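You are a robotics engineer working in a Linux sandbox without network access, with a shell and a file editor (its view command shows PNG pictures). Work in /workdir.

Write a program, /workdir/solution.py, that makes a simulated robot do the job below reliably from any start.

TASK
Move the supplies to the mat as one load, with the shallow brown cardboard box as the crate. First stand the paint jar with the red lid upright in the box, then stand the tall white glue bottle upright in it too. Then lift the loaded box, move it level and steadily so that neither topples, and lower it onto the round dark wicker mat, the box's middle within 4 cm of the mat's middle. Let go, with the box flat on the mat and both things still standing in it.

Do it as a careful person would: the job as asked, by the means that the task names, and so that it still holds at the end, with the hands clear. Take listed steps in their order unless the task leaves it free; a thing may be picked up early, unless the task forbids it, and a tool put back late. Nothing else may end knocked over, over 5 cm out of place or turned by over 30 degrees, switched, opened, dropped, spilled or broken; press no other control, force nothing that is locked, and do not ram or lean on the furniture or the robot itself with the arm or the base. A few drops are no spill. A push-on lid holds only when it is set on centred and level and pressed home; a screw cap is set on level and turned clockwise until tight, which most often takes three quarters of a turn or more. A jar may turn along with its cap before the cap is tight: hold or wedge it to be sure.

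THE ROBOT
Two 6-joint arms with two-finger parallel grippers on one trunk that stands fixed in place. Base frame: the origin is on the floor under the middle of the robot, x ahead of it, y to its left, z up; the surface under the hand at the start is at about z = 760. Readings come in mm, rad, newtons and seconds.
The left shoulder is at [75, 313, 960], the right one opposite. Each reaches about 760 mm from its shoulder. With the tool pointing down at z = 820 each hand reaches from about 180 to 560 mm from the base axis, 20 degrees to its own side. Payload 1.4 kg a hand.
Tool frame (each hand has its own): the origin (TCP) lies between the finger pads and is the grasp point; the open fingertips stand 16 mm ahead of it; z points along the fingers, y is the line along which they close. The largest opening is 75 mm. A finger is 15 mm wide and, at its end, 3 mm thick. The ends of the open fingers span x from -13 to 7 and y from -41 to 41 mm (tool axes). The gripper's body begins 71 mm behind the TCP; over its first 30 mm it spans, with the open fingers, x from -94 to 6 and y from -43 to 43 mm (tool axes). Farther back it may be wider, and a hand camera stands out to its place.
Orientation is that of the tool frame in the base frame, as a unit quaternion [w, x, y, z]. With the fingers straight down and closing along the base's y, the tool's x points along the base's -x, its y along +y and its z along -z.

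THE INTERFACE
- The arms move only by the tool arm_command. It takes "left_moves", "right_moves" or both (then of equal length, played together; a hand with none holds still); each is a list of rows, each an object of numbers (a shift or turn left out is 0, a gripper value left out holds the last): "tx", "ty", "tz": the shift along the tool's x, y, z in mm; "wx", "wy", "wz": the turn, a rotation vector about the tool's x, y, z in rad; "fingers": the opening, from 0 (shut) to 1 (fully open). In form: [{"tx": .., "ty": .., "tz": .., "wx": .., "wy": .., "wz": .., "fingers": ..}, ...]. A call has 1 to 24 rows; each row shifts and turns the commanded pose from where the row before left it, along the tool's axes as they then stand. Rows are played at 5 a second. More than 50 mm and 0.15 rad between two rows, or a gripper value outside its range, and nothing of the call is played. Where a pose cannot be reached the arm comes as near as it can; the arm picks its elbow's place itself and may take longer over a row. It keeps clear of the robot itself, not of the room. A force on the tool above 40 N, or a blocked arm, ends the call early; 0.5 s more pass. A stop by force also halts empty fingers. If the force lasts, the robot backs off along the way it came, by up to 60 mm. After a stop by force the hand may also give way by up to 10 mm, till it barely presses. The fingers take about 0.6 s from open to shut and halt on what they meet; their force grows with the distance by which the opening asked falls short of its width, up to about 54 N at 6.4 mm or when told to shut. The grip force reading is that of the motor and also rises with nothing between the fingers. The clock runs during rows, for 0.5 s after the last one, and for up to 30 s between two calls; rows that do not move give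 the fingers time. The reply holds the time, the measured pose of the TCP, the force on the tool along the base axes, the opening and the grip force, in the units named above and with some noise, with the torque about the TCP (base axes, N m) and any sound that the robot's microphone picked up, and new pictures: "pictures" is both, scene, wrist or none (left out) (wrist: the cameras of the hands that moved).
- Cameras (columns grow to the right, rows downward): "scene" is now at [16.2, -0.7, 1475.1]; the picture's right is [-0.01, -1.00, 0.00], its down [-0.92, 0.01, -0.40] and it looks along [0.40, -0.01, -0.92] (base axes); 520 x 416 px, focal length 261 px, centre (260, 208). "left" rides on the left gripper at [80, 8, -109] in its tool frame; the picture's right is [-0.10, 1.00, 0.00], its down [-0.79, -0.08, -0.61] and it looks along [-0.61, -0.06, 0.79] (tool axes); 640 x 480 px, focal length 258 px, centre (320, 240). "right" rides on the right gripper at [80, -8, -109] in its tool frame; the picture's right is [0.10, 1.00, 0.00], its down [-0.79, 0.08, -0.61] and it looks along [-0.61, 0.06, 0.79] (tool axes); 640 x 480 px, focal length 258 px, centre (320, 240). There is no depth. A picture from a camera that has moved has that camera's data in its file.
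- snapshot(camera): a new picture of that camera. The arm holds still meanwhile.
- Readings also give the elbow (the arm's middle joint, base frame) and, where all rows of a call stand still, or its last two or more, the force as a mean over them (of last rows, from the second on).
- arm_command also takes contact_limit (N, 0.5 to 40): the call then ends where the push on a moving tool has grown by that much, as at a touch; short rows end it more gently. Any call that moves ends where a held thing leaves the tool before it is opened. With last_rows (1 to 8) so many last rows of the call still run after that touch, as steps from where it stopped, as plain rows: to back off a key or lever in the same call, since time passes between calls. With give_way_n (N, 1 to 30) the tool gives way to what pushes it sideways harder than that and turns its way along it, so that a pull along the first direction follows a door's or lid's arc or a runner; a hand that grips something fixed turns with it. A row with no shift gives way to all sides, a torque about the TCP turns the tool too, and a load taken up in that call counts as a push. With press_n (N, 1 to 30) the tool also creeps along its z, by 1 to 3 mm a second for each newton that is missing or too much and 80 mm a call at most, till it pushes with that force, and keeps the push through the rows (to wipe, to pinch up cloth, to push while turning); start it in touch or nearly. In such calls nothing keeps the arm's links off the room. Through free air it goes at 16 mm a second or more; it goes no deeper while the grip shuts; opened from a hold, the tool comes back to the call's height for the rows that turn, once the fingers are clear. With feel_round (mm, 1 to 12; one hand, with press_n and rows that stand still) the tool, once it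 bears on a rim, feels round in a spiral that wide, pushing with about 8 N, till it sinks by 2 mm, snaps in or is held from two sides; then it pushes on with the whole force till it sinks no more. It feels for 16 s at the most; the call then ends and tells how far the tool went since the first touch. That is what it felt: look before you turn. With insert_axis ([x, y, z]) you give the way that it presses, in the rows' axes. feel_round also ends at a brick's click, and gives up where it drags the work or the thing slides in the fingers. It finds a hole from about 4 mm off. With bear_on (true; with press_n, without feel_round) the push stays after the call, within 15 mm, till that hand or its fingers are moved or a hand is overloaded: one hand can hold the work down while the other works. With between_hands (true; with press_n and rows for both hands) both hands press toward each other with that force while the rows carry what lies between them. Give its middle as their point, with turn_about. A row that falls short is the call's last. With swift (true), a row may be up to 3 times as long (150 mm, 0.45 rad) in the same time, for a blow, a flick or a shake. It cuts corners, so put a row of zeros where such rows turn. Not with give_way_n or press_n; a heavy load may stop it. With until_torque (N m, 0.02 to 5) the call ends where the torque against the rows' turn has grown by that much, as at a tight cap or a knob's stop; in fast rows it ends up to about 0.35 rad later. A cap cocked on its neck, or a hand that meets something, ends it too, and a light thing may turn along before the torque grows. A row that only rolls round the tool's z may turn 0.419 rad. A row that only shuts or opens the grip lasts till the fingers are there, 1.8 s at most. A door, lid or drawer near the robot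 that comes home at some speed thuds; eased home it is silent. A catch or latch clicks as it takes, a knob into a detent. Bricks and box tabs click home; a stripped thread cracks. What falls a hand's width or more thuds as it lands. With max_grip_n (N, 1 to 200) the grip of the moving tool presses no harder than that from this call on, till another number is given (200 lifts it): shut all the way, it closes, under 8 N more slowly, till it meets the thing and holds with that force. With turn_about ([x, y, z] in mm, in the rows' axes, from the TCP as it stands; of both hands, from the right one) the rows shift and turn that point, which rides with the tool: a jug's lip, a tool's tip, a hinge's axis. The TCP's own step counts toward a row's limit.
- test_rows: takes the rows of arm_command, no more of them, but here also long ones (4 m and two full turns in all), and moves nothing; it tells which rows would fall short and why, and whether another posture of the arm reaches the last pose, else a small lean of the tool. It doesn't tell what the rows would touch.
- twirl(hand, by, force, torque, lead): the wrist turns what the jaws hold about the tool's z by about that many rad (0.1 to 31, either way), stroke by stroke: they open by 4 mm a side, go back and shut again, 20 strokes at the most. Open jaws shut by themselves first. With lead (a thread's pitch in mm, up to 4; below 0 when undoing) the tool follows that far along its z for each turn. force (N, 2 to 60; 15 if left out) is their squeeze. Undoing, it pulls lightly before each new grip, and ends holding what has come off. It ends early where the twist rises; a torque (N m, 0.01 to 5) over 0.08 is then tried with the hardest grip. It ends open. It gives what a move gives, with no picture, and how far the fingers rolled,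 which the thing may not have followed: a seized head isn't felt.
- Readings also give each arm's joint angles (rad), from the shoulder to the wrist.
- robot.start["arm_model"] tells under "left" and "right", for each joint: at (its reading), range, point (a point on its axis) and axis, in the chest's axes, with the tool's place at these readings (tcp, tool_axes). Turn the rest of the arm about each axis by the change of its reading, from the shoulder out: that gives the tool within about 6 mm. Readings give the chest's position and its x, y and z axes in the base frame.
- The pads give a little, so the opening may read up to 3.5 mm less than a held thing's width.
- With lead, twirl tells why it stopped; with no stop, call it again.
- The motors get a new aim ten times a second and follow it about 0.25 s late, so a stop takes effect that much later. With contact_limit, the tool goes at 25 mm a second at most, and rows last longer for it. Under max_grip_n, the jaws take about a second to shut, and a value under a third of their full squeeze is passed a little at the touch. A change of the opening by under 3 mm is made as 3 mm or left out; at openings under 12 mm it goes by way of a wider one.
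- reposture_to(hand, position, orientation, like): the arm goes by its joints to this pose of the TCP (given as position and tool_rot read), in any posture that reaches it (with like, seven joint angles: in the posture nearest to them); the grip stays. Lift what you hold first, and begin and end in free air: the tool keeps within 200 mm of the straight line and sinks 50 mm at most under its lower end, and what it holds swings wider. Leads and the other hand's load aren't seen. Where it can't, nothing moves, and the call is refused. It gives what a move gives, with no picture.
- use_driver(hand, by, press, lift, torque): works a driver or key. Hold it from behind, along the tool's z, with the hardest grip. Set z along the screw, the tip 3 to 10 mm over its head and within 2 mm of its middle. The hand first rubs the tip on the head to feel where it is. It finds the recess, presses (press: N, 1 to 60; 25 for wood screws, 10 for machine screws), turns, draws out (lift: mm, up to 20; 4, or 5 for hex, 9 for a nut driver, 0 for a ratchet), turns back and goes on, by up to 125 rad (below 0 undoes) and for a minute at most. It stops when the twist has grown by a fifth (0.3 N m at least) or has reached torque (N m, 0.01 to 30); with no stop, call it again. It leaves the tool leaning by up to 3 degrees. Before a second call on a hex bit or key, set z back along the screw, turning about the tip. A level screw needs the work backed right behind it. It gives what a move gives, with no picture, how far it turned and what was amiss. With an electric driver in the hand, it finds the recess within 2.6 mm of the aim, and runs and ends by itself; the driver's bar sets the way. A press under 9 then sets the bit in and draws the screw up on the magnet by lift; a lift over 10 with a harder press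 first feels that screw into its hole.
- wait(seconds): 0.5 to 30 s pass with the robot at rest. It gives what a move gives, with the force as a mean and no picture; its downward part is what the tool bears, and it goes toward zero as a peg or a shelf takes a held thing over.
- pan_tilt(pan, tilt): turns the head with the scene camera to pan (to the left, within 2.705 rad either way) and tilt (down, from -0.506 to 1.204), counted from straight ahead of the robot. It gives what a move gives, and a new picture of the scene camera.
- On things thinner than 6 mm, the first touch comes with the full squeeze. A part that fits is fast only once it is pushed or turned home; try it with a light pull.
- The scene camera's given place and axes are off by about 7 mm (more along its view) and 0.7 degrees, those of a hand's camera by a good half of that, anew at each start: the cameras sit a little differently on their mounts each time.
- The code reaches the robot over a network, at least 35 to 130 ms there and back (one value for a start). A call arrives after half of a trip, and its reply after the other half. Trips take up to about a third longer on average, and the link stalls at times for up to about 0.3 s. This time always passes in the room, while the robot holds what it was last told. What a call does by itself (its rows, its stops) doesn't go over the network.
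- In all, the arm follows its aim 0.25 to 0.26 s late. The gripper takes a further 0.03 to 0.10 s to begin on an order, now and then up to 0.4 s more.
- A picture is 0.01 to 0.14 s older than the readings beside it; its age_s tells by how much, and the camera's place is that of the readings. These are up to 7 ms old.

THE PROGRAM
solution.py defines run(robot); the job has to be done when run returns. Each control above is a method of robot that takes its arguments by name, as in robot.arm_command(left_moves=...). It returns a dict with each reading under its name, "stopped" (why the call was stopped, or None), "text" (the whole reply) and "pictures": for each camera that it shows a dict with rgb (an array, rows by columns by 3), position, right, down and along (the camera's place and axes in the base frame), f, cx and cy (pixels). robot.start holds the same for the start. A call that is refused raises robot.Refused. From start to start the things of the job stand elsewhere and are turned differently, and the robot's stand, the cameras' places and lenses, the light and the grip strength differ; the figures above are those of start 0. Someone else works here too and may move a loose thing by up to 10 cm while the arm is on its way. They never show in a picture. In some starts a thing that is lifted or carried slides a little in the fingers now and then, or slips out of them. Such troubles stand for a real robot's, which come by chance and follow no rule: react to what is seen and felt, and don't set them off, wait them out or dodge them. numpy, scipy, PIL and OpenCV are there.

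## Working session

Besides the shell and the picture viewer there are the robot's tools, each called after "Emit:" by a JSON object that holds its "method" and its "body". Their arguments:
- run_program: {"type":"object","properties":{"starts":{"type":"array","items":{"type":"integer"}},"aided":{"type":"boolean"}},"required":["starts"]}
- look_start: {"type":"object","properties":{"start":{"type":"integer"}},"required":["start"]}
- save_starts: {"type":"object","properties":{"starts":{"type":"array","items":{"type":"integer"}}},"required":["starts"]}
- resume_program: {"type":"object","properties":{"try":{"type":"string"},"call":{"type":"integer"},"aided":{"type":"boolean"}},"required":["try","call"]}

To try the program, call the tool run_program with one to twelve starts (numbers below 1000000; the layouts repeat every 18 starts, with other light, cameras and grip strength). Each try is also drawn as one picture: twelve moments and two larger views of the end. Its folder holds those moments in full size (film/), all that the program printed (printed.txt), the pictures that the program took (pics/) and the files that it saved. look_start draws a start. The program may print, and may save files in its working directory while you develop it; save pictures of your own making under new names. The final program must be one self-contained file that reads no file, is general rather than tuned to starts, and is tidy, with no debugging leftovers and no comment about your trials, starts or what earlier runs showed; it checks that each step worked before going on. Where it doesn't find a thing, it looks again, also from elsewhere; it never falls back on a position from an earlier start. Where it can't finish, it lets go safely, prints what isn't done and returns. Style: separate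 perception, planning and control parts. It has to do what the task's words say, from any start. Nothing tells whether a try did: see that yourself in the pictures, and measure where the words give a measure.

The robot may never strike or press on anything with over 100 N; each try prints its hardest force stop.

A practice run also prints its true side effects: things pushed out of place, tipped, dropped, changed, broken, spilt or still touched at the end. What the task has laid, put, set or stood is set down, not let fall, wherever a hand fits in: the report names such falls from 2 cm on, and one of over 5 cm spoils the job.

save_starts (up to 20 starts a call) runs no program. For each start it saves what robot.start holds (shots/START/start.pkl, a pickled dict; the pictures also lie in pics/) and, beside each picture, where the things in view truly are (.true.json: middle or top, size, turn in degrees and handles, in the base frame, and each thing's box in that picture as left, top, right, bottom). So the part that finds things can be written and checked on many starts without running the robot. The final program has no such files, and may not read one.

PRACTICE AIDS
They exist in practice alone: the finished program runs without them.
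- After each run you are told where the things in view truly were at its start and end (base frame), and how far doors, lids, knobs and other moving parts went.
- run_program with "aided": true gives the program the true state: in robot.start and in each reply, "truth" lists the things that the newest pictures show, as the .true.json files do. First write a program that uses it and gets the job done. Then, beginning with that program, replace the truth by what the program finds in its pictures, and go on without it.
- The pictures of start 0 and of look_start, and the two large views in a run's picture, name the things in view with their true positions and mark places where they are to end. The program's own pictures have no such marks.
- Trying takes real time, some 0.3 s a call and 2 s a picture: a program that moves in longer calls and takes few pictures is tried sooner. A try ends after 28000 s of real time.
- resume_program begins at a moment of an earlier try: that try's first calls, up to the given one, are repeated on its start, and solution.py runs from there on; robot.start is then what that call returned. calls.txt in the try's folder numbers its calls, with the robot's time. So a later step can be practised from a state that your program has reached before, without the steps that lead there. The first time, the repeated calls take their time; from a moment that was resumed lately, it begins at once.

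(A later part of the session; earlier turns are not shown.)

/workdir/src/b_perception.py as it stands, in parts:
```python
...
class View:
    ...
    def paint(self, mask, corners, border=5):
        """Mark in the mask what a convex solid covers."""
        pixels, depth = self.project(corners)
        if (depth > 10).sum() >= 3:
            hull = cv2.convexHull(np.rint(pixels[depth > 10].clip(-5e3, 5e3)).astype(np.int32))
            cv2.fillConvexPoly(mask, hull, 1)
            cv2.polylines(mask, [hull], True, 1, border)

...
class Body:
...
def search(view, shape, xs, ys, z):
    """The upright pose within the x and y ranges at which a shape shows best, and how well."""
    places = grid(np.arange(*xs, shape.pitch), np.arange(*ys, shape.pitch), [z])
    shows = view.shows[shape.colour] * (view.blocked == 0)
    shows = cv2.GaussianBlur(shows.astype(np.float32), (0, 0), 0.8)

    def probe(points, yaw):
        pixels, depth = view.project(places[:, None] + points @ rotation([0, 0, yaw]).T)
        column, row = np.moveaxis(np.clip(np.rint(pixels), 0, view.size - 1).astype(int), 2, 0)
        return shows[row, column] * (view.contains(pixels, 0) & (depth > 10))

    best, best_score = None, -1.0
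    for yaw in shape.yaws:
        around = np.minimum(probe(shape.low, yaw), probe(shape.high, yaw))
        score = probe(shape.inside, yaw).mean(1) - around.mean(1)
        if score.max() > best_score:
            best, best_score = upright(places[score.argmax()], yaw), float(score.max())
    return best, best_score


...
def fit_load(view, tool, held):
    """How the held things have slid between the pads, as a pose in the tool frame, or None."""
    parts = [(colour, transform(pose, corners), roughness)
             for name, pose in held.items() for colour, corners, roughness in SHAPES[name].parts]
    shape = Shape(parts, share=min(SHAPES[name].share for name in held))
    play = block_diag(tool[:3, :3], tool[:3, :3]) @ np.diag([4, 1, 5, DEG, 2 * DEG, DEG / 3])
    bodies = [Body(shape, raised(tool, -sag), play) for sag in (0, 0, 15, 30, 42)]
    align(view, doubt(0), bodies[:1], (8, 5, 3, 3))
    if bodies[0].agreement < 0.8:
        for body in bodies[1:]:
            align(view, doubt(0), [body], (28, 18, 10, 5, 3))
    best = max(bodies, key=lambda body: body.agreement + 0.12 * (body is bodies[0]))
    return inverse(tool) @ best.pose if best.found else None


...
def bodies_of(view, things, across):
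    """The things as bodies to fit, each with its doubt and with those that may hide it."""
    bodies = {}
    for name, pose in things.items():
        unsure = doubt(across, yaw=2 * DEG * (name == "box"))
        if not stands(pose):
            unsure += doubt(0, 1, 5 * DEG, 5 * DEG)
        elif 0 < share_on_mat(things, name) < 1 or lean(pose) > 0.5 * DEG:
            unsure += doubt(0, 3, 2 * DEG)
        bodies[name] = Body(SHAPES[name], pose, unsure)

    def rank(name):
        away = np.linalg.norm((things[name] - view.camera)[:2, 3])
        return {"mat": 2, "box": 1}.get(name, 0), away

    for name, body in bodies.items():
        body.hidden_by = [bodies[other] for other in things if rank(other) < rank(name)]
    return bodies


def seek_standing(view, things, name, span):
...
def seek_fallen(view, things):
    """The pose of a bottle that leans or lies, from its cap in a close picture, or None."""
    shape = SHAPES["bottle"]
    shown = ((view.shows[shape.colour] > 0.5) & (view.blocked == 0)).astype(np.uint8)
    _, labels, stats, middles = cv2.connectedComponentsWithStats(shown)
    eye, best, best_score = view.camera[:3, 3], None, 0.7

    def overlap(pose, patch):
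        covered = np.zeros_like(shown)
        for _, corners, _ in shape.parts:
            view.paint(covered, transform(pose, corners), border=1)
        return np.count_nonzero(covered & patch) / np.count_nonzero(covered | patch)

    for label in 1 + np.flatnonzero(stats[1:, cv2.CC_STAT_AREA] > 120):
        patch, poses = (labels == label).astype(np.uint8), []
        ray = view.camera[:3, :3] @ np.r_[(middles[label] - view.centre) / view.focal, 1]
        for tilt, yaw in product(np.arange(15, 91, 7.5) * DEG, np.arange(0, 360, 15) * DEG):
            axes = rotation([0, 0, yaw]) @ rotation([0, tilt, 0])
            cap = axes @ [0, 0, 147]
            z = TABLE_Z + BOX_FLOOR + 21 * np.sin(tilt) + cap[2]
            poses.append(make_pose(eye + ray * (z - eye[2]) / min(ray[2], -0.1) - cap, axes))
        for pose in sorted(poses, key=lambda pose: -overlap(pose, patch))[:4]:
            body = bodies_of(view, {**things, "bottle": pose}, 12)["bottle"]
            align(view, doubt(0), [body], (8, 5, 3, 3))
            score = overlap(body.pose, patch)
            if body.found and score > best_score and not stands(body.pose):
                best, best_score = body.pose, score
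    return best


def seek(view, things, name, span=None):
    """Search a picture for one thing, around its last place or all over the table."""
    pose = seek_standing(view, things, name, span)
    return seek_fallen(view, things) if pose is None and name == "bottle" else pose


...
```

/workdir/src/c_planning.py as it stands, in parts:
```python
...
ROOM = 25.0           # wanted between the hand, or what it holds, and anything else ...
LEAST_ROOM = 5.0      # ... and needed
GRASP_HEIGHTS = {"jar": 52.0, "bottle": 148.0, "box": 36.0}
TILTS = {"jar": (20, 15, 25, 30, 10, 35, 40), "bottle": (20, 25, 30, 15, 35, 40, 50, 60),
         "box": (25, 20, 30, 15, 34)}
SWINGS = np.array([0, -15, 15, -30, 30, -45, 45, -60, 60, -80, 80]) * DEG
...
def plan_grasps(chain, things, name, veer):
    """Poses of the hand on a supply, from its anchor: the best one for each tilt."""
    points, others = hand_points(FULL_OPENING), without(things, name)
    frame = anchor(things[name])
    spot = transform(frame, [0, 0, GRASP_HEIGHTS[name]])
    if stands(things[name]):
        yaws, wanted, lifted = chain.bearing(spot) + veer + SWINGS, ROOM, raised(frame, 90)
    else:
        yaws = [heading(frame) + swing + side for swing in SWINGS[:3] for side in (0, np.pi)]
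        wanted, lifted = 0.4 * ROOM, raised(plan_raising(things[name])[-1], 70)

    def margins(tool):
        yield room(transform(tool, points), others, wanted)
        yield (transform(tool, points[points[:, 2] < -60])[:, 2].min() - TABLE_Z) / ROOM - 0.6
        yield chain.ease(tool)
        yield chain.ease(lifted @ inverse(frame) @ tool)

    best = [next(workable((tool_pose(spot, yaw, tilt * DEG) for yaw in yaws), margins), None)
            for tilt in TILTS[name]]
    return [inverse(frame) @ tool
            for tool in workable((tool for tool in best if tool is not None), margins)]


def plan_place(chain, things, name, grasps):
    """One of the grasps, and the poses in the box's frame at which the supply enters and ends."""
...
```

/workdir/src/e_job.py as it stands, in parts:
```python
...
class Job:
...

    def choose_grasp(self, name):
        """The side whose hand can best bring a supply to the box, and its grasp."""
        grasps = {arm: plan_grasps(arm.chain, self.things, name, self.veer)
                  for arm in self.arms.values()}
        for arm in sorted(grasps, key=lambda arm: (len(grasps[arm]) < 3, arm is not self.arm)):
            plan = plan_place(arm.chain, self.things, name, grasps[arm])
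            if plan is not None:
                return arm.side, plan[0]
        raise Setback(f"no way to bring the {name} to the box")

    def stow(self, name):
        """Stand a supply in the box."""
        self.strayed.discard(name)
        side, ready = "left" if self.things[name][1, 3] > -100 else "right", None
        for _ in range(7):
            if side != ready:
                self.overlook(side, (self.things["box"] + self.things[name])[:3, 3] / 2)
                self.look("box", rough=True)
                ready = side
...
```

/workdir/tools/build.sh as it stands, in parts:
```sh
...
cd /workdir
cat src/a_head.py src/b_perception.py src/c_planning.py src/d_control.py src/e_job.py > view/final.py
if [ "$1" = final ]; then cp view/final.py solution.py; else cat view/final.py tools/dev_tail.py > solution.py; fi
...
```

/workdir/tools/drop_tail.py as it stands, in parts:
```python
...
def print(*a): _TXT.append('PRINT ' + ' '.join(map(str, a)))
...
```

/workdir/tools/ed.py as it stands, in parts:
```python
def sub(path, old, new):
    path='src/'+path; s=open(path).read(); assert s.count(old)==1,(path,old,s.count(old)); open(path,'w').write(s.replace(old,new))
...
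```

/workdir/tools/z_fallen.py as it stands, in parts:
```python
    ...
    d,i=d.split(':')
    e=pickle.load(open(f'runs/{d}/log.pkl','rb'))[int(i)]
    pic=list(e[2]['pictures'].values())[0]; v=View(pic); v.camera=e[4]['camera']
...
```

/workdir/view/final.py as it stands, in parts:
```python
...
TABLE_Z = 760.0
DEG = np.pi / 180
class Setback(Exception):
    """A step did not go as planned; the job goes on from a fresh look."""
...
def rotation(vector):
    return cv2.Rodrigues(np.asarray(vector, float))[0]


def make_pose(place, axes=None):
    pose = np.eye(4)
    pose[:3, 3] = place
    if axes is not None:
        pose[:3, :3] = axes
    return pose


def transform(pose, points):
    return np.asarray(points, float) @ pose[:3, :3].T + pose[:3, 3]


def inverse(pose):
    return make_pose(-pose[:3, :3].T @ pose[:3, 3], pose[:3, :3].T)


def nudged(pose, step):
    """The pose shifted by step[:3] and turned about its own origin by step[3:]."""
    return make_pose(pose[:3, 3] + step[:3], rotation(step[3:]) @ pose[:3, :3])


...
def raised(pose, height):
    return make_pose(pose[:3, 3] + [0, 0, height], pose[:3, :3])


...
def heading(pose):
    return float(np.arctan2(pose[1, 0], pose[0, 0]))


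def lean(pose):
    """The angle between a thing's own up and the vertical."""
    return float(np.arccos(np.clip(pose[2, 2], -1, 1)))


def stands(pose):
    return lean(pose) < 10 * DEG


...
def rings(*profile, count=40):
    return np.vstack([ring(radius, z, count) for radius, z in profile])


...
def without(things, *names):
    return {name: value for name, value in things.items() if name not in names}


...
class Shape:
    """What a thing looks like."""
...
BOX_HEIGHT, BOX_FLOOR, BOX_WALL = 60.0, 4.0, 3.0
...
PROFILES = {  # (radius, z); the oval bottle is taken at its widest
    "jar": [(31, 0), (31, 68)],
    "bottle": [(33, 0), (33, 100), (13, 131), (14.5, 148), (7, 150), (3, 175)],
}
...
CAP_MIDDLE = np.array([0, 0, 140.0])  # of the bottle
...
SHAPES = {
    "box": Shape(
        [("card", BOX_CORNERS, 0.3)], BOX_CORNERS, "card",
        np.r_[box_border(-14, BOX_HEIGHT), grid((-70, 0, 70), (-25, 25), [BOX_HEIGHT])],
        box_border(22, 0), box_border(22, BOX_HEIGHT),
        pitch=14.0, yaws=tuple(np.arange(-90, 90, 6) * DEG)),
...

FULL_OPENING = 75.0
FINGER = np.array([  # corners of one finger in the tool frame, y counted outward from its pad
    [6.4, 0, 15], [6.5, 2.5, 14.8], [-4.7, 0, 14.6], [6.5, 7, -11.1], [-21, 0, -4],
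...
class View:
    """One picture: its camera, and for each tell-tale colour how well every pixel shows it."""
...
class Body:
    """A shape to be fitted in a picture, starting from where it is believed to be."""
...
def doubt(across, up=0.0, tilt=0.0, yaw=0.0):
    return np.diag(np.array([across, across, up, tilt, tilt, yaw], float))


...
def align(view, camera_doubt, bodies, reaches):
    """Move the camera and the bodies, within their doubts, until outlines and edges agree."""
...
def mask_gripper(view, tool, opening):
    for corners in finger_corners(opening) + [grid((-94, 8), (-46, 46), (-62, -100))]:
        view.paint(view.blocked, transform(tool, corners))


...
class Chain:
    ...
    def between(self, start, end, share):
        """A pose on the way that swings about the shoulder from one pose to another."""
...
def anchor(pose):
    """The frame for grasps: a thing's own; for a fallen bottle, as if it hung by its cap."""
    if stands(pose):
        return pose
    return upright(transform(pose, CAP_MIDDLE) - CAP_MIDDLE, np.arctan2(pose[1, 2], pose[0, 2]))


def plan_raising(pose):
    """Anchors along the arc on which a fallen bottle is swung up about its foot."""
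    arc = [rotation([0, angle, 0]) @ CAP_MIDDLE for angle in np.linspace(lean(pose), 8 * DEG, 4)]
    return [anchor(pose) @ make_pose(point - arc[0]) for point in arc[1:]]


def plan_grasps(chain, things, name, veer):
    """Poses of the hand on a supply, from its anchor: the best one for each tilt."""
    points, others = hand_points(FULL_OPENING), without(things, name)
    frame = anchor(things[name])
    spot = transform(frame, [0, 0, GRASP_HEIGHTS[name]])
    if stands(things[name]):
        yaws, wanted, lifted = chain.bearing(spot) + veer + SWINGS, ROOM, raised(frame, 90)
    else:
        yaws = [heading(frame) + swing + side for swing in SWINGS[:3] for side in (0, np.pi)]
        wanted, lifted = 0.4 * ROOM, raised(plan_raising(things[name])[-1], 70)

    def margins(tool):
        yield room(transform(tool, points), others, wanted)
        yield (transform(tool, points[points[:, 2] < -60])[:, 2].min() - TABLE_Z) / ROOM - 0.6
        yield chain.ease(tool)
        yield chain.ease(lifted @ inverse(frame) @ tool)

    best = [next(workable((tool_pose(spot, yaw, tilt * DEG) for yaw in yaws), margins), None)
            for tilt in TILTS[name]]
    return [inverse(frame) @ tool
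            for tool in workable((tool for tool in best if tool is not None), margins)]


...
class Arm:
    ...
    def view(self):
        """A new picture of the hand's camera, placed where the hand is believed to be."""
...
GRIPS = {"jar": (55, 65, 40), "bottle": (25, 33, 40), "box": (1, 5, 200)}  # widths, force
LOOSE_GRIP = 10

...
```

```bash
cd /workdir; grep -v bias runs/025_start408/trace.txt | sed 's/  */ /g; s/mat [^;]*; //; s/jar [^;|]*[;|]//; s/err.*\] w/w/; s/FIRST.*//' | cut -c1-150 | sed -n '3,64p' | grep -v park
```

```text
 3 219.1 r hover to [ 221. 28. 1015.] w 75.1/0 b0 
 4 see** box 98/102 [-0. -7. 0.] lean [0.5 3. ];  bottle 10/16 [ 62. 28. -31.] lean [13.1 55.7] 
 6 226.7 l grip (75.0,) w 74.5/0  bottle [423. 90.] y-180 t71 z768 | box [504. 49.] y-1 t3 z760
 7 231.9 l hover to [ 354. 37. 1015.] w 74.5/0 b0 
 8 see** box 140/143 [ 1. -7. -1.] lean [0.5 3.6];  bottle 29/29 [ 11. -2. -11.] lean [ 1.2 55.4] 
 10 239.4 r grip (75.0,) w 75.1/0  bottle [423. 90.] y-180 t71 z768 | box [504. 49.] y-1 t3 z760
 11 244.9 r hover to [ 319. -1. 1015.] w 75.1/0 b0 
 12 see box 125/128 [ 2. -8. -1.] lean [0.4 3.3];  bottle 22/26 [ 9. -2. -7.] lean [ 0.5 54.7]
 13 250.7 r hover to [ 368. 62. 1015.] w 75.1/0 b0 
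 14 see box 89/93 [ 2. -8. -1.] lean [0.2 3.4];  bottle 22/32 [ 4. -3. -5.] lean [-1.1 54.2]
 15 254.5 r reach_for to [426. 137. 900.] w 75.1/0 b0 
 16 see box 111/118 [ 2. -6. -0.] lean [0.1 3.5]; bottle 32/51 [ 3. -5. -1.] lean [-0.2 53.2]
 17 256.7 r reach_for to [426. 134. 907.] w 75.1/0 b0 
 18 see box 111/115 [ 2. -6. -0.] lean [0.1 3.3]; bottle 31/51 [ 3. -6. -0.] lean [ 0.1 53.1]
 19 260.0 r reach_for to [427. 133. 846.] w 75.1/0 b0 
 20 see*** box 116/172 [ 2. -5. 1.] lean [0.2 3.8] 
PRINT Setback: the right hand does not see the bottle
 21 263.0 r rise to [427. 135. 911.] w 75.1/0 b0 
 22 265.1 r hover to [ 368. 65. 1015.] w 75.1/0 b0 
 25 see box 49/50 [-2. -6. 0.] lean [0.1 1.6];  bottle 6/9 [-43. 36. 39.]
 26 276.0 r grip (75.0,) w 75.1/0  bottle [423. 90.] y-180 t71 z768 | box [504. 49.] y-1 t3 z760
 28 282.9 r hover to [ 251. 63. 1015.] w 75.1/0 b0 
 29 see** box 100/103 [-1. -7. 0.] lean [0.6 3.1];  bottle 13/17 [ 45. 16. -29.] lean [12.6 55.8] 
 32 291.5 l grip (75.0,) w 74.5/0  bottle [423. 90.] y-180 t71 z768 | box [504. 49.] y-1 t3 z760
 33 296.8 l hover to [ 314. 38. 1015.] w 74.5/0 b0 
 34 see box 122/125 [ 0. -8. -0.] lean [0.4 3.2];  bottle 15/21 [ 39. 17. -29.] lean [ 8.8 56.6]
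 35 302.9 l hover to [ 385. 188. 1015.] w 74.5/0 b0 
 36 see*** box 172/181 [ 1. -8. 1.] lean [1.1 3.8];  bottle 30/30 [ 1. -9. -2.] lean [-0.2 53.5] 
 37 305.4 l hover to [ 405. 138. 1015.] w 74.5/0 b0 
 38 see box 159/168 [ 1. -9. 0.] lean [1.3 3.7];  bottle 35/35 [ 0. -10. -2.] lean [ 0.1 53.6]
 39 308.6 l reach_for to [423. 130. 904.] w 74.5/0 b0 
 40 see box 189/195 [ 1. -10. 0.] lean [0.9 3.2];  bottle 43/43 [ 1. -9. -1.] lean [ 0.3 53.3]
 41 311.9 l reach_for to [424. 129. 844.] w 74.5/0 b0 
 42 see box 176/194 [ 1. -11. 1.] lean [0.3 3.6];  bottle 42/43 [ 1. -9. -0.] lean [ 0. 53.1]
 43 316.8 l grip (0, 10) w 31.3/10  bottle [426. 89.] y-174 t71 z767 | box [503. 48.] y-1 t3 z760
 44 319.2 l swing_up to [423. 104. 885.] w 29.9/9 b0 bottle [427. 74.] y-166 t54 z765
 45 321.8 l swing_up to [423. 66. 915.] w 29.0/10 b0 bottle [429. 52.] y-158 t33 z766
 46 324.4 l swing_up to [423. 20. 930.] w 29.0/12 b0 bottle [426. 22.] y-157 t15 z768
 47 325.6 l grip (0, 40) w 29.0/33  bottle [426. 23.] y-157 t14 z768 | box [503. 48.] y-1 t3 z760
 slide [-2.2 -1. -1.4] [-0.1 -0.1 0. ]
 48 see box 131/133 [ 1. -10. 0.] lean [0.5 3.2]; jar 67/68 [-1. -7. 1.]
 held [-4. 6. -0.] lean [ 1.2 -2.6]
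 49 328.3 l bring to [422. 26. 932.] w 29.0/32 b1 bottle [422. 18.] y-157 t15 z776
 50 330.2 l bring to [421. 27. 994.] w 29.0/33 b1 bottle [423. 17.] y-157 t16 z849
 slide [-0.9 -0.1 1.3] [-0.1 -0.9 0. ]
 51 see box 115/115 [ 0. -10. -1.] lean [0.2 3.2]; jar 61/62 [-0. -6. 1.]
 held [-4. 6. -1.] lean [ 1.2 -0.3]
 52 333.6 l bring to [423. 50. 995.] w 29.0/33 b1 bottle [429. 42.] y-137 t15 z842
 slide [-0.3 -0.1 0.7] [-0.3 -0.5 0. ]
 53 see box 112/133 [ 3. -8. -1.] lean [1.3 3. ]; jar 45/45 [-1. -5. 1.]
 held [-9. 3. -0.] lean [2.2 0.6]
 54 337.1 l bring to [423. 72. 995.] w 29.0/33 b1 bottle [438. 68.] y-115 t17 z846
 slide [-0.4 0.1 0.6] [-0.1 -0.7 0. ]
 55 see box 111/121 [ 2. -8. 1.] lean [1.5 4.5]; jar 18/18 [-1. -5. 1.]
 held [-11. -1. -2.] lean [-0.3 3.6]
 56 340.4 l bring to [427. 78. 925.] w 29.0/33 b1 bottle [439. 72.] y-116 t18 z782
 57 343.5 l bring to [394. 113. 923.] w 29.0/33 b1 bottle [405. 107.] y-117 t17 z769
 58 345.5 l bring to [394. 113. 911.] w 29.0/33 b0 bottle [402. 109.] y-116 t17 z761
```

```bash
cd /workdir; python tools/show.py 025_start408 20 51; python - <<'E'
import pickle
exec(open('/workdir/view/final.py').read())
np.set_printoptions(precision=1,suppress=True,linewidth=180,sign=' ')
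for run,calls in(('025_start408',(48,51,53,55)),('024_start408',(28,31,33,35)),('023_start408',(65,68,70,72))):
  L=pickle.load(open(f'/workdir/runs/{run}/log.pkl','rb'))
  for i in calls:
    e=L[i]
    if len(e)<5 or 'left' not in e[2]['pictures']: continue
    v=View(e[2]['pictures']['left']); v.camera=e[4]['camera']
    w,x,y,z=e[2]['left_tool_rot']; tool=nudged(make_pose(e[2]['left_position'],Rotation.from_quat([x,y,z,w]).as_matrix()),e[3]['left']['bias'])
    tool=v.camera@inverse(make_pose([80,8,-109],np.array([[-.1,1,0],[-.79,-.08,-.61],[-.61,-.06,.79]]).T)) if 0 else tool
    mask_gripper(v,tool,e[2]['left_width'])
    B=e[4]['bodies']['bottle']; cap=transform(B,CAP_MIDDLE); out=[]
    shape=Shape([(c,p-CAP_MIDDLE,r) for c,p,r in SHAPES['bottle'].parts])
    play=block_diag(tool[:3,:3],tool[:3,:3])@np.diag([4,1,5,DEG,10*DEG,DEG/3])
    for a in(-15,0,15):
        b=Body(shape,nudged(make_pose(cap,B[:3,:3]),np.r_[0,0,0,a*DEG*tool[:3,1]]),play); align(v,doubt(0),[b],(12,8,5,3,3))
        out.append('%d/%d t%.0f'%(b.matched,b.visible,lean(b.pose)/DEG))
    print(run,i,'was %.0f'%(lean(B)/DEG),out,[t['tilt'] for t in e[2].get('truth',[]) if t['name']=='glue bottle'])
E
```

```text
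025_start408 48 was 3 ['34/36 t17', '30/40 t5', '27/41 t6'] [14]
025_start408 51 was 1 ['32/33 t16', '29/36 t10', '27/38 t4'] [16]
025_start408 53 was 2 ['35/41 t18', '34/44 t10', '29/45 t2'] [15]
025_start408 55 was 4 ['33/34 t18', '32/33 t17', '29/40 t3'] [17]
024_start408 28 was 67 ['34/53 t59', '33/40 t68', '33/40 t68'] [71]
024_start408 31 was 67 ['45/45 t39', '26/43 t74', '26/45 t77'] [41]
024_start408 33 was 38 ['42/46 t30', '22/42 t44', '27/44 t47'] [32]
024_start408 35 was 1 ['48/48 t26', '31/48 t4', '28/43 t19'] [28]
```

View /workdir/view/a.png

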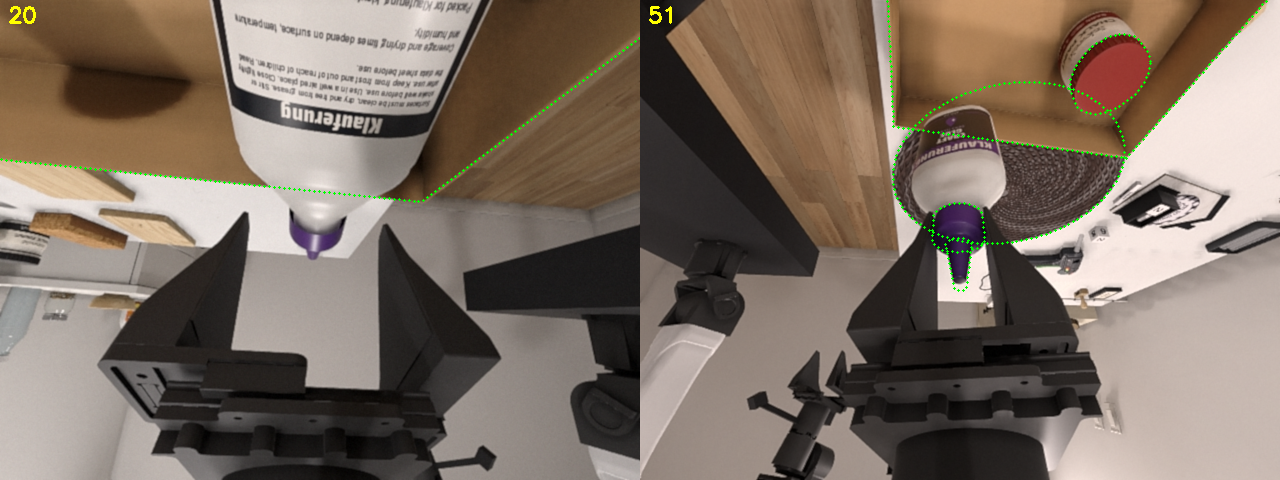

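```bash
cd /workdir; python - <<'E'
import sys; sys.path.insert(0,'tools')
from ed import *
sub('a_head.py','''
FULL_OPENING = 75.0''','''BOTTLE_TRUNK = Shape([], rings(*PROFILES["bottle"][:3], count=16))  # hides the cap from below

FULL_OPENING = 75.0''')
sub('b_perception.py','''        body.hidden_by = [bodies[other] for other in things if rank(other) < rank(name)]
''','''        body.hidden_by = [bodies[other] for other in things if rank(other) < rank(name)]
        if name == "bottle" and (inverse(body.pose) @ view.camera)[2, 3] < CAP_MIDDLE[2]:
            body.hidden_by.append(Body(BOTTLE_TRUNK, body.pose, doubt(0)))
''')
between('b_perception.py','    play = block_diag(','    best = max(bodies','''    axes = block_diag(tool[:3, :3], tool[:3, :3])
    play, swing = (axes @ np.diag([4, 1, 5, DEG, turn * DEG, DEG / 3]) for turn in (2, 10))
    bodies = [Body(shape, raised(tool, -sag), play) for sag in (0, 0, 15, 30, 42)]
    if list(held) == ["bottle"]:  # it hangs by its cap and may have swung
        bodies += [Body(shape, tool @ make_pose([0, 0, 0], rotation([0, turn * DEG, 0])), swing)
                   for turn in (-15, 15)]
    align(view, doubt(0), bodies[:1], (8, 5, 3, 3))
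    if bodies[0].agreement < 0.8:
        for body in bodies[1:]:
            align(view, doubt(0), [body], (28, 18, 10, 5, 3))
''')
sub('c_planning.py','''    return [anchor(pose) @ make_pose(point - arc[0]) for point in arc[1:]]
''','''    frames = [anchor(pose) @ make_pose(point - arc[0]) for point in arc[1:]]
    return frames + [raised(frames[-1], 20)]
''')
sub('c_planning.py','is swung up about its foot."""','is swung up about its foot, and lifted."""')
sub('c_planning.py','raised(plan_raising(things[name])[-1], 70)','raised(plan_raising(things[name])[-1], 50)')
sub('e_job.py','LOOSE_GRIP = 10','LOOSE_GRIP = 8')
E
tools/build.sh; cat > tools/t_fallen2.py <<'E'
import pickle,time,sys
src=open('view/final.py').read()
cases=[('024_start408',(4,11,16,18,20)),('025_start408',(4,8,12,14,16,29,34,36,38)),('022_start16',(116,121,126,131))]
data=[]
for d,c in cases:
    L=pickle.load(open(f'runs/{d}/log.pkl','rb')); data+=[L[i] for i in c]
V={'base':[],
 'dil':[('patch, poses = (labels == label).astype(np.uint8), []','patch, poses = cv2.dilate((labels == label).astype(np.uint8), np.ones((2,2))), []')],
 'dil3':[('patch, poses = (labels == label).astype(np.uint8), []','patch, poses = cv2.dilate((labels == label).astype(np.uint8), np.ones((3,3))), []')],
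 'agree':[('score = overlap(body.pose, patch)','score = overlap(body.pose, patch)/2+body.agreement/2'),('[:4]:','[:10]:')],
 'both':[('patch, poses = (labels == label).astype(np.uint8), []','patch, poses = cv2.dilate((labels == label).astype(np.uint8), np.ones((2,2))), []'),('score = overlap(body.pose, patch)','score = overlap(body.pose, patch)/2+body.agreement/2'),('[:4]:','[:10]:')]}
for k,subs in V.items():
    s=src
    for a,b in subs: assert a in s; s=s.replace(a,b)
    exec(s); out=[]
    for e in data:
        v=View(list(e[2]['pictures'].values())[0]); v.camera=e[4]['camera']; v.blocked=np.unpackbits(e[4]['gripper']).reshape(480,640)
        p=seek_fallen(v,without(e[4]['bodies'],'bottle'))
        t=[t for t in e[2]['truth'] if t['name']=='glue bottle'][0]
        out.append('  -' if p is None else '%3.0f'%(lean(p)/DEG-t['tilt']))
    print('%6s'%k,*out)
E
python tools/t_fallen2.py
```

```text
1328 view/final.py
  base  19  17   9   -  -3  10   2   8   -   -   9   9  -1   1   3   3   2   3
   dil  10  10   9   -  -3  10   2  10   -   -   9   9  -3   1   0   0   2   0
  dil3   3   2   1   -  -3   3  -2   2   0   -   3   2  -6  -5  -2   0  -0  -2
 agree   3   2  -2   -  -3   3   2   2   0  -2   3   2  -1   1   3   3   2   3
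  both   3   2  -2   -  -3   3   2   2   0  -2   3   2  -3   1   0   3   2   0
```

```bash
cd /workdir; python - <<'E'
import sys; sys.path.insert(0,'tools')
from ed import *
sub('b_perception.py','score = overlap(body.pose, patch)','score = (overlap(body.pose, patch) + body.agreement) / 2')
sub('b_perception.py','[:4]:','[:10]:')
sub('b_perception.py','if body.found and score','if score')
sub('b_perception.py','view.camera[:3, 3], None, 0.7\n','view.camera[:3, 3], None, 0.75\n')
E
tools/build.sh; sed -i "s/^V={'base':\[\],/V={'base':[]};_={/" tools/t_fallen2.py; python tools/t_fallen2.py; cat > tools/t_false.py <<'E'
import pickle,time,sys,glob
exec(open('view/final.py').read())
n=f=f2=0
for d in sorted(glob.glob('runs/023_start*')):
    if d.endswith('408'): continue
    for i,e in enumerate(pickle.load(open(d+'/log.pkl','rb'))):
        if len(e)<5 or i%2: continue
        pic=list(e[2]['pictures'].values())[0]; v=View(pic); v.camera=e[4]['camera']
        v.blocked=np.unpackbits(e[4]['gripper'])[:v.size.prod()].reshape(v.size[::-1])
        th=e[4]['bodies']; p=seek_fallen(v,without(th,'bottle')); n+=1
        if p is not None:
            f+=1
            if 'bottle' not in th or seek_standing(v,th,'bottle',130) is None: f2+=1; print(d,i,list(e[2]['pictures']),round(lean(p)/DEG),transform(p,CAP_MIDDLE).round(),'bottle' in th and transform(th['bottle'],CAP_MIDDLE).round())
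print(n,f,f2)
E
python tools/t_false.py | tail -20
```

```text
1328 view/final.py
  base   3   2  -2   -  -3   3   2   2   0  -2   3   2  -1   1   3   3   2   3
runs/023_start409 14 ['left'] 82 [1283.  620. 1055.] [553. 304. 900.]
runs/023_start411 12 ['left'] 60 [1306.  303.  925.] [421. 246. 900.]
223 69 2
```

```bash
cd /workdir; python - <<'E'
import sys; sys.path.insert(0,'tools')
from ed import *
between('b_perception.py','def seek_fallen(','def seek(view','''def seek_fallen(view, things):
    """The pose of a bottle that leans or lies, from its cap in a close picture, or None."""
    shape, eye = SHAPES["bottle"], view.camera[:3, 3]
    shown = ((view.shows[shape.colour] > 0.5) & (view.blocked == 0)).astype(np.uint8)
    _, labels, stats, middles = cv2.connectedComponentsWithStats(shown)

    def overlap(pose, patch):
        covered = np.zeros_like(shown)
        for _, corners, _ in shape.parts:
            view.paint(covered, transform(pose, corners), border=1)
        return np.count_nonzero(covered & patch) / np.count_nonzero(covered | patch)

    def postures(ray):
        for tilt, yaw in product(np.arange(15, 91, 7.5) * DEG, np.arange(0, 360, 15) * DEG):
            axes = rotation([0, 0, yaw]) @ rotation([0, tilt, 0])
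            cap = axes @ shape.inside.mean(0)
            z = TABLE_Z + BOX_FLOOR + 21 * np.sin(tilt) + cap[2]
            yield make_pose(eye + ray * (z - eye[2]) / ray[2] - cap, axes)

    best, best_score = None, 0.75
    for label in 1 + np.flatnonzero(stats[1:, cv2.CC_STAT_AREA] > 120):
        ray = view.camera[:3, :3] @ np.r_[middles[label] - view.centre, view.focal]
        if ray[2] > -0.35 * np.linalg.norm(ray):  # too far off to be on the table
            continue
        patch = (labels == label).astype(np.uint8)
        for pose in sorted(postures(ray), key=lambda pose: -overlap(pose, patch))[:10]:
            body = bodies_of(view, {**things, "bottle": pose}, 12)["bottle"]
            align(view, doubt(0), [body], (8, 5, 3, 3))
            score = (overlap(body.pose, patch) + body.agreement) / 2
            if score > best_score and not stands(body.pose):
                best, best_score = body.pose, score
    return best


''')
E
tools/build.sh; python tools/t_fallen2.py; python tools/t_false.py | tail
```

```text
1332 view/final.py
  base  -1   2   1   -  -4   3   2   2   0  -2   3   2  -1   2   3   3   2   3
223 65 0
```

Emit:
{"method": "resume_program", "body": {"try": "023_start408", "call": 108, "aided": true}}

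```text
start 408: the program ran to its end; ended at 619 s after 197 calls; force stops 0; side effects: none; picture: runs/026_start408/film.png
truly, at the start (base frame, mm): barn red paint jar middle [412.0, 358.0, 794.0], turned -51.0 degrees; gift box top [490.0, 110.0, 764.0], turned 0.0 degrees; glue bottle middle [463.0, 456.0, 847.0], turned -144.0 degrees; gift box middle [490.0, 110.0, 790.0], turned 0.0 degrees; wicker mat middle [540.0, -200.0, 764.0], turned -90.0 degrees
truly, at the end (base frame, mm): barn red paint jar middle [593.0, -193.0, 806.0], turned -119.0 degrees; gift box top [537.0, -197.0, 772.0], turned 2.0 degrees; glue bottle middle [431.0, -145.0, 859.0], turned -147.0 degrees; gift box middle [537.0, -197.0, 798.0], turned 2.0 degrees; wicker mat middle [540.0, -201.0, 764.0], turned -90.0 degrees
truly, parts that move: loaded glue stick slides from 0 (shut) to 126 (open) mm: 0 at the start, 0 to 0 on the way, 0 at the end; glue gun trigger turns from 0 (shut) to 17 (open) degrees: -0 at the start, -0 to -0 on the way, -0 at the end
Setback: the right hand does not see the bottle
Setback: stopped in row 9 (right hand): the held thing left the tool
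Setback: the box has slid down to the fingertips
Setback: the box has slid down to the fingertips
Done: the box is on the mat, and the jar and the bottle stand in it.
```

Emit:
{"method": "resume_program", "body": {"try": "022_start16", "call": 112, "aided": true}}

```text
start 16: the program ran to its end; ended at 381 s after 88 calls; force stops 0; side effects: none; picture: runs/027_start16/film.png
truly, at the start (base frame, mm): barn red paint jar middle [474.0, 282.0, 794.0], turned -81.0 degrees; gift box top [440.0, 110.0, 764.0], turned 0.0 degrees; glue bottle middle [424.0, 379.0, 847.0], turned 66.0 degrees; gift box middle [440.0, 110.0, 790.0], turned 0.0 degrees; wicker mat middle [490.0, -200.0, 764.0], turned -90.0 degrees; blank plaque middle [635.0, 230.0, 766.0], turned -86.0 degrees; rough plaque middle [630.0, 430.0, 766.0], turned -95.0 degrees; wood offcut middle [645.0, 93.0, 764.0], turned -50.0 degrees
truly, at the end (base frame, mm): barn red paint jar middle [538.0, -206.0, 806.0], turned 176.0 degrees; gift box top [480.0, -200.0, 772.0], turned 1.0 degrees; glue bottle middle [373.0, -155.0, 859.0], turned 73.0 degrees; gift box middle [480.0, -200.0, 798.0], turned 1.0 degrees; wicker mat middle [490.0, -200.0, 764.0], turned -90.0 degrees
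truly, parts that move: loaded glue stick slides from 0 (shut) to 126 (open) mm: 0 at the start, 0 to 0 on the way, 0 at the end; glue gun trigger turns from 0 (shut) to 17 (open) degrees: -0 at the start, -0 to -0 on the way, -0 at the end
Done: the box is on the mat, and the jar and the bottle stand in it.
```

```bash
cd /workdir; f(){ grep -v bias runs/$1/trace.txt | sed 's/  */ /g; s/mat [^;]*; //; s/jar [^;|]*[;|]//; s/err.*\] w/w/; s/FIRST.*//' | cut -c1-140 | grep -vE 'park|grip \(75|slide|rise'; }; f 026_start408 | sed -n '2,19p'; echo ...; for r in 026_start408 027_start16; do f $r | grep -A22 -m1 'grip (0, 8)' | grep -v ' see'; echo; done; python tools/show.py 026_start408 $(grep -B2 -m1 'does not see' runs/026_start408/trace.txt | grep see\\* | awk '{print $1}')
```

```text
 3 219.1 r hover to [ 221. 28. 1015.] w 75.1/0 b0 
 4 see** box 99/103 [-0. -7. 0.] lean [0.5 3. ];  bottle 14/14 [20. 2. -9.] lean [-0. 55.] 
 7 232.2 l hover to [ 343. 24. 1015.] w 74.5/0 b0 
 8 see box 129/131 [ 1. -6. -0.] lean [0.5 3.3];  bottle 19/22 [ 15. 1. -10.] lean [-1.7 55.1]
 11 245.3 r hover to [ 323. 1. 1015.] w 75.1/0 b0 
 12 see box 129/132 [ 2. -7. -1.] lean [0.5 3.2];  bottle 18/19 [13. 0. -8.] lean [-1.5 54.7]
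 13 251.2 r hover to [ 370. 64. 1015.] w 75.1/0 b0 
 14 see box 89/92 [ 4. -9. -1.] lean [0.9 2.7]; bottle 22/24 [ 8. -0. -6.] lean [-2.4 54.3]
 15 254.9 r reach_for to [429. 140. 898.] w 75.1/0 b0 
 16 see* box 83/122 [ 7. -8. -1.] lean [0.1 2.4]; bottle 30/34 [ 6. -2. -4.] lean [-1.6 53.9] 
 17 257.2 r reach_for to [428. 137. 902.] w 75.1/0 b0 
 18 see box 83/112 [ 7. -8. -1.] lean [-0.1 2.5]; bottle 30/32 [ 6. -2. -4.] lean [-1.3 53.8]
 19 259.5 r reach_for to [427. 137. 902.] w 75.1/0 b0 
 20 see box 83/113 [ 7. -8. -1.] lean [0. 2.]; bottle 31/32 [ 5. -2. -4.] lean [-1.4 53.9]
 21 262.9 r reach_for to [427. 138. 839.] w 75.1/0 b0 
 22 see box 99/116 [ 7. -8. -2.] lean [0.4 3. ]
PRINT Setback: the right hand does not see the bottle
 24 267.8 r hover to [ 362. 61. 1015.] w 75.1/0 b0 
...
 53 336.8 r grip (0, 8) w 29.0/11  bottle [423. 90.] y180 t71 z768 | box [504. 49.] y-1 t3 z760
 STOPPED stopped in row 9 (right hand): the held thing left the tool; the commanded pose is now the measured one
 54 339.7 r swing_up to [425. 108. 889.] w 9.6/0 b0 bottle [420. 79.] y177 t71 z768
PRINT Setback: stopped in row 9 (right hand): the held thing left the tool
 59 347.3 r hover to [ 369. 46. 1015.] w 74.8/0 b0 
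 64 363.1 l hover to [ 311. 106. 1015.] w 74.5/0 b0 
 66 368.5 l hover to [ 364. 152. 1015.] w 74.5/0 b0 
 68 372.0 l reach_for to [423. 120. 905.] w 74.5/0 b0 
 70 375.3 l reach_for to [424. 120. 846.] w 74.5/0 b0 
 72 377.6 l reach_for to [423. 119. 846.] w 74.5/0 b0 
 74 380.0 l reach_for to [423. 118. 846.] w 74.5/0 b0 
 76 385.3 l grip (0, 8) w 29.3/7  bottle [421. 79.] y176 t71 z768 | box [502. 47.] y1 t3 z760
 77 387.7 l swing_up to [424. 94. 885.] w 29.3/7 b0 bottle [418. 62.] y177 t55 z768
 78 390.4 l swing_up to [423. 55. 915.] w 29.3/5 b0 bottle [417. 37.] y174 t36 z768
 79 393.0 l swing_up to [422. 9. 930.] w 29.3/6 b0 bottle [416. 8.] y170 t15 z770
 80 394.8 l swing_up to [422. 9. 950.] w 29.3/5 b0 bottle [414. 21.] y170 t3 z784

 17 253.6 l grip (0, 8) w 32.1/6  bottle [361. 92.] y19 t68 z762 | box [427. 123.] y2 t0 z760
 18 256.0 l swing_up to [379. 75. 884.] w 31.8/4 b0 bottle [352. 110.] y25 t51 z758
 19 259.1 l swing_up to [367. 112. 916.] w 29.1/6 b0 bottle [342. 131.] y41 t28 z760
 20 261.4 l swing_up to [353. 157. 931.] w 29.1/6 b0 bottle [340. 153.] y43 t4 z768
 21 263.2 l swing_up to [353. 157. 951.] w 29.1/6 b0 bottle [339. 154.] y43 t4 z788
 22 264.4 l grip (0, 40) w 28.8/31  bottle [339. 154.] y43 t4 z788 | box [427. 123.] y1 t0 z760
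 held [ 7. 12. 3.] lean [ 0.9 -0.9]
 24 266.9 l bring to [351. 156. 957.] w 28.8/31 b1 bottle [338. 151.] y43 t3 z798
 25 268.5 l bring to [ 348. 157. 1000.] w 28.8/31 b1 bottle [337. 151.] y43 t3 z845
 held [ 7. 11. 3.] lean [ 2. -1.2]
 27 271.3 l bring to [ 356. 153. 1000.] w 28.8/31 b1 bottle [344. 146.] y58 t4 z847
 held [6. 9. 3.] lean [0.6 0.3]
 29 274.0 l bring to [ 363. 150. 1001.] w 28.8/30 b1 bottle [354. 142.] y73 t3 z842
 held [9. 8. 2.] lean [-0.4 1.1]
 31 277.2 l bring to [361. 150. 926.] w 28.8/31 b1 bottle [353. 143.] y74 t3 z770
 32 280.2 l bring to [327. 184. 926.] w 28.5/33 b1 bottle [317. 172.] y73 t2 z764
 33 282.1 l bring to [327. 184. 914.] w 28.5/33 b0 bottle [319. 172.] y73 t1 z763
 34 283.5 l touch_down to [331. 180. 917.] w 28.5/32 b0 bottle [320. 171.] y73 t1 z764
 38 289.3 l hover to [ 333. 178. 1015.] w 75.0/0 b0 
Traceback (most recent call last):
  File "/workdir/tools/show.py", line 27, in <module>
    Image.fromarray(np.vstack([np.hstack(ims[i:i+2]) for i in range(0,len(ims),2)])).save('view/a.png')
                    ~~~~~~~~~^^^^^^^^^^^^^^^^^^^^^^^^^^^^^^^^^^^^^^^^^^^^^^^^^^^^^^
ValueError: need at least one array to concatenate
```

```bash
cd /workdir; python - <<'E'
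import sys; sys.path.insert(0,'tools')
from ed import *
sub('c_planning.py','''        yaws = [heading(frame) + swing + side for swing in SWINGS[:3] for side in (0, np.pi)]
        wanted, lifted = 0.4 * ROOM, raised(plan_raising(things[name])[-1], 50)
''','''        yaws, wanted = heading(frame) + veer + SWINGS[:3], 0.4 * ROOM
        lifted = raised(plan_raising(things[name])[-1], 50)
''')
between('e_job.py','    def choose_grasp(','    def stow(','''    def choose_grasp(self, name):
        """The side whose hand can best bring a supply to the box, and its grasp."""
        # A fallen bottle is best taken facing its foot: it then hides less of its cap.
        for veer in [self.veer] if stands(self.things[name]) else [np.pi, 0]:
            grasps = {arm: plan_grasps(arm.chain, self.things, name, veer)
                      for arm in self.arms.values()}
            for arm in sorted(grasps, key=lambda arm: (len(grasps[arm]) < 3, arm is not self.arm)):
                plan = plan_place(arm.chain, self.things, name, grasps[arm])
                if plan is not None:
                    return arm.side, plan[0]
        raise Setback(f"no way to bring the {name} to the box")

''')
sub('c_planning.py','"box": 36.0}','"box": 27.0}')
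sub('c_planning.py','"box": (25, 20, 30, 15, 34)}','"box": (20, 15, 25, 10)}')
sub('e_job.py','has slid down to the fingertips','has slid in the fingers')
E
tools/build.sh; python tools/t_plan.py | sed 's/.*| pinch/pinch/' | cut -c1-50 | paste - - -
```

```text
1334 view/final.py
pinch -37 tilt 20 e 6.5 6.9 cl 54 0.1s	pinch -37 tilt 20 e 5.5 6.7 cl 54 0.1s	pinch -37 tilt 20 e 6.2 7.2 cl 54 0.1s
pinch -37 tilt 20 e 6.6 5.6 cl 54 0.1s	pinch -37 tilt 20 e 6.8 7.2 cl 54 0.1s	pinch -37 tilt 20 e 6.2 6.5 cl 54 0.2s
pinch -37 tilt 20 e 6.8 7.2 cl 54 0.2s	pinch -37 tilt 20 e 5.5 6.7 cl 54 0.2s	pinch -37 tilt 20 e 5.4 7.2 cl 54 0.2s
pinch -37 tilt 20 e 5.6 7.0 cl 54 0.2s	pinch -37 tilt 20 e 5.4 7.2 cl 54 0.1s	pinch -37 tilt 20 e 5.6 5.5 cl 54 0.1s
pinch -37 tilt 20 e 4.6 6.7 cl 54 0.1s	pinch -37 tilt 20 e 6.2 6.5 cl 54 0.3s	pinch -37 tilt 20 e 6.2 7.2 cl 54 0.1s
pinch -37 tilt 20 e 6.6 5.9 cl 54 0.1s	pinch -37 tilt 20 e 5.4 7.2 cl 54 0.1s	pinch -37 tilt 20 e 6.2 7.2 cl 54 0.1s
```

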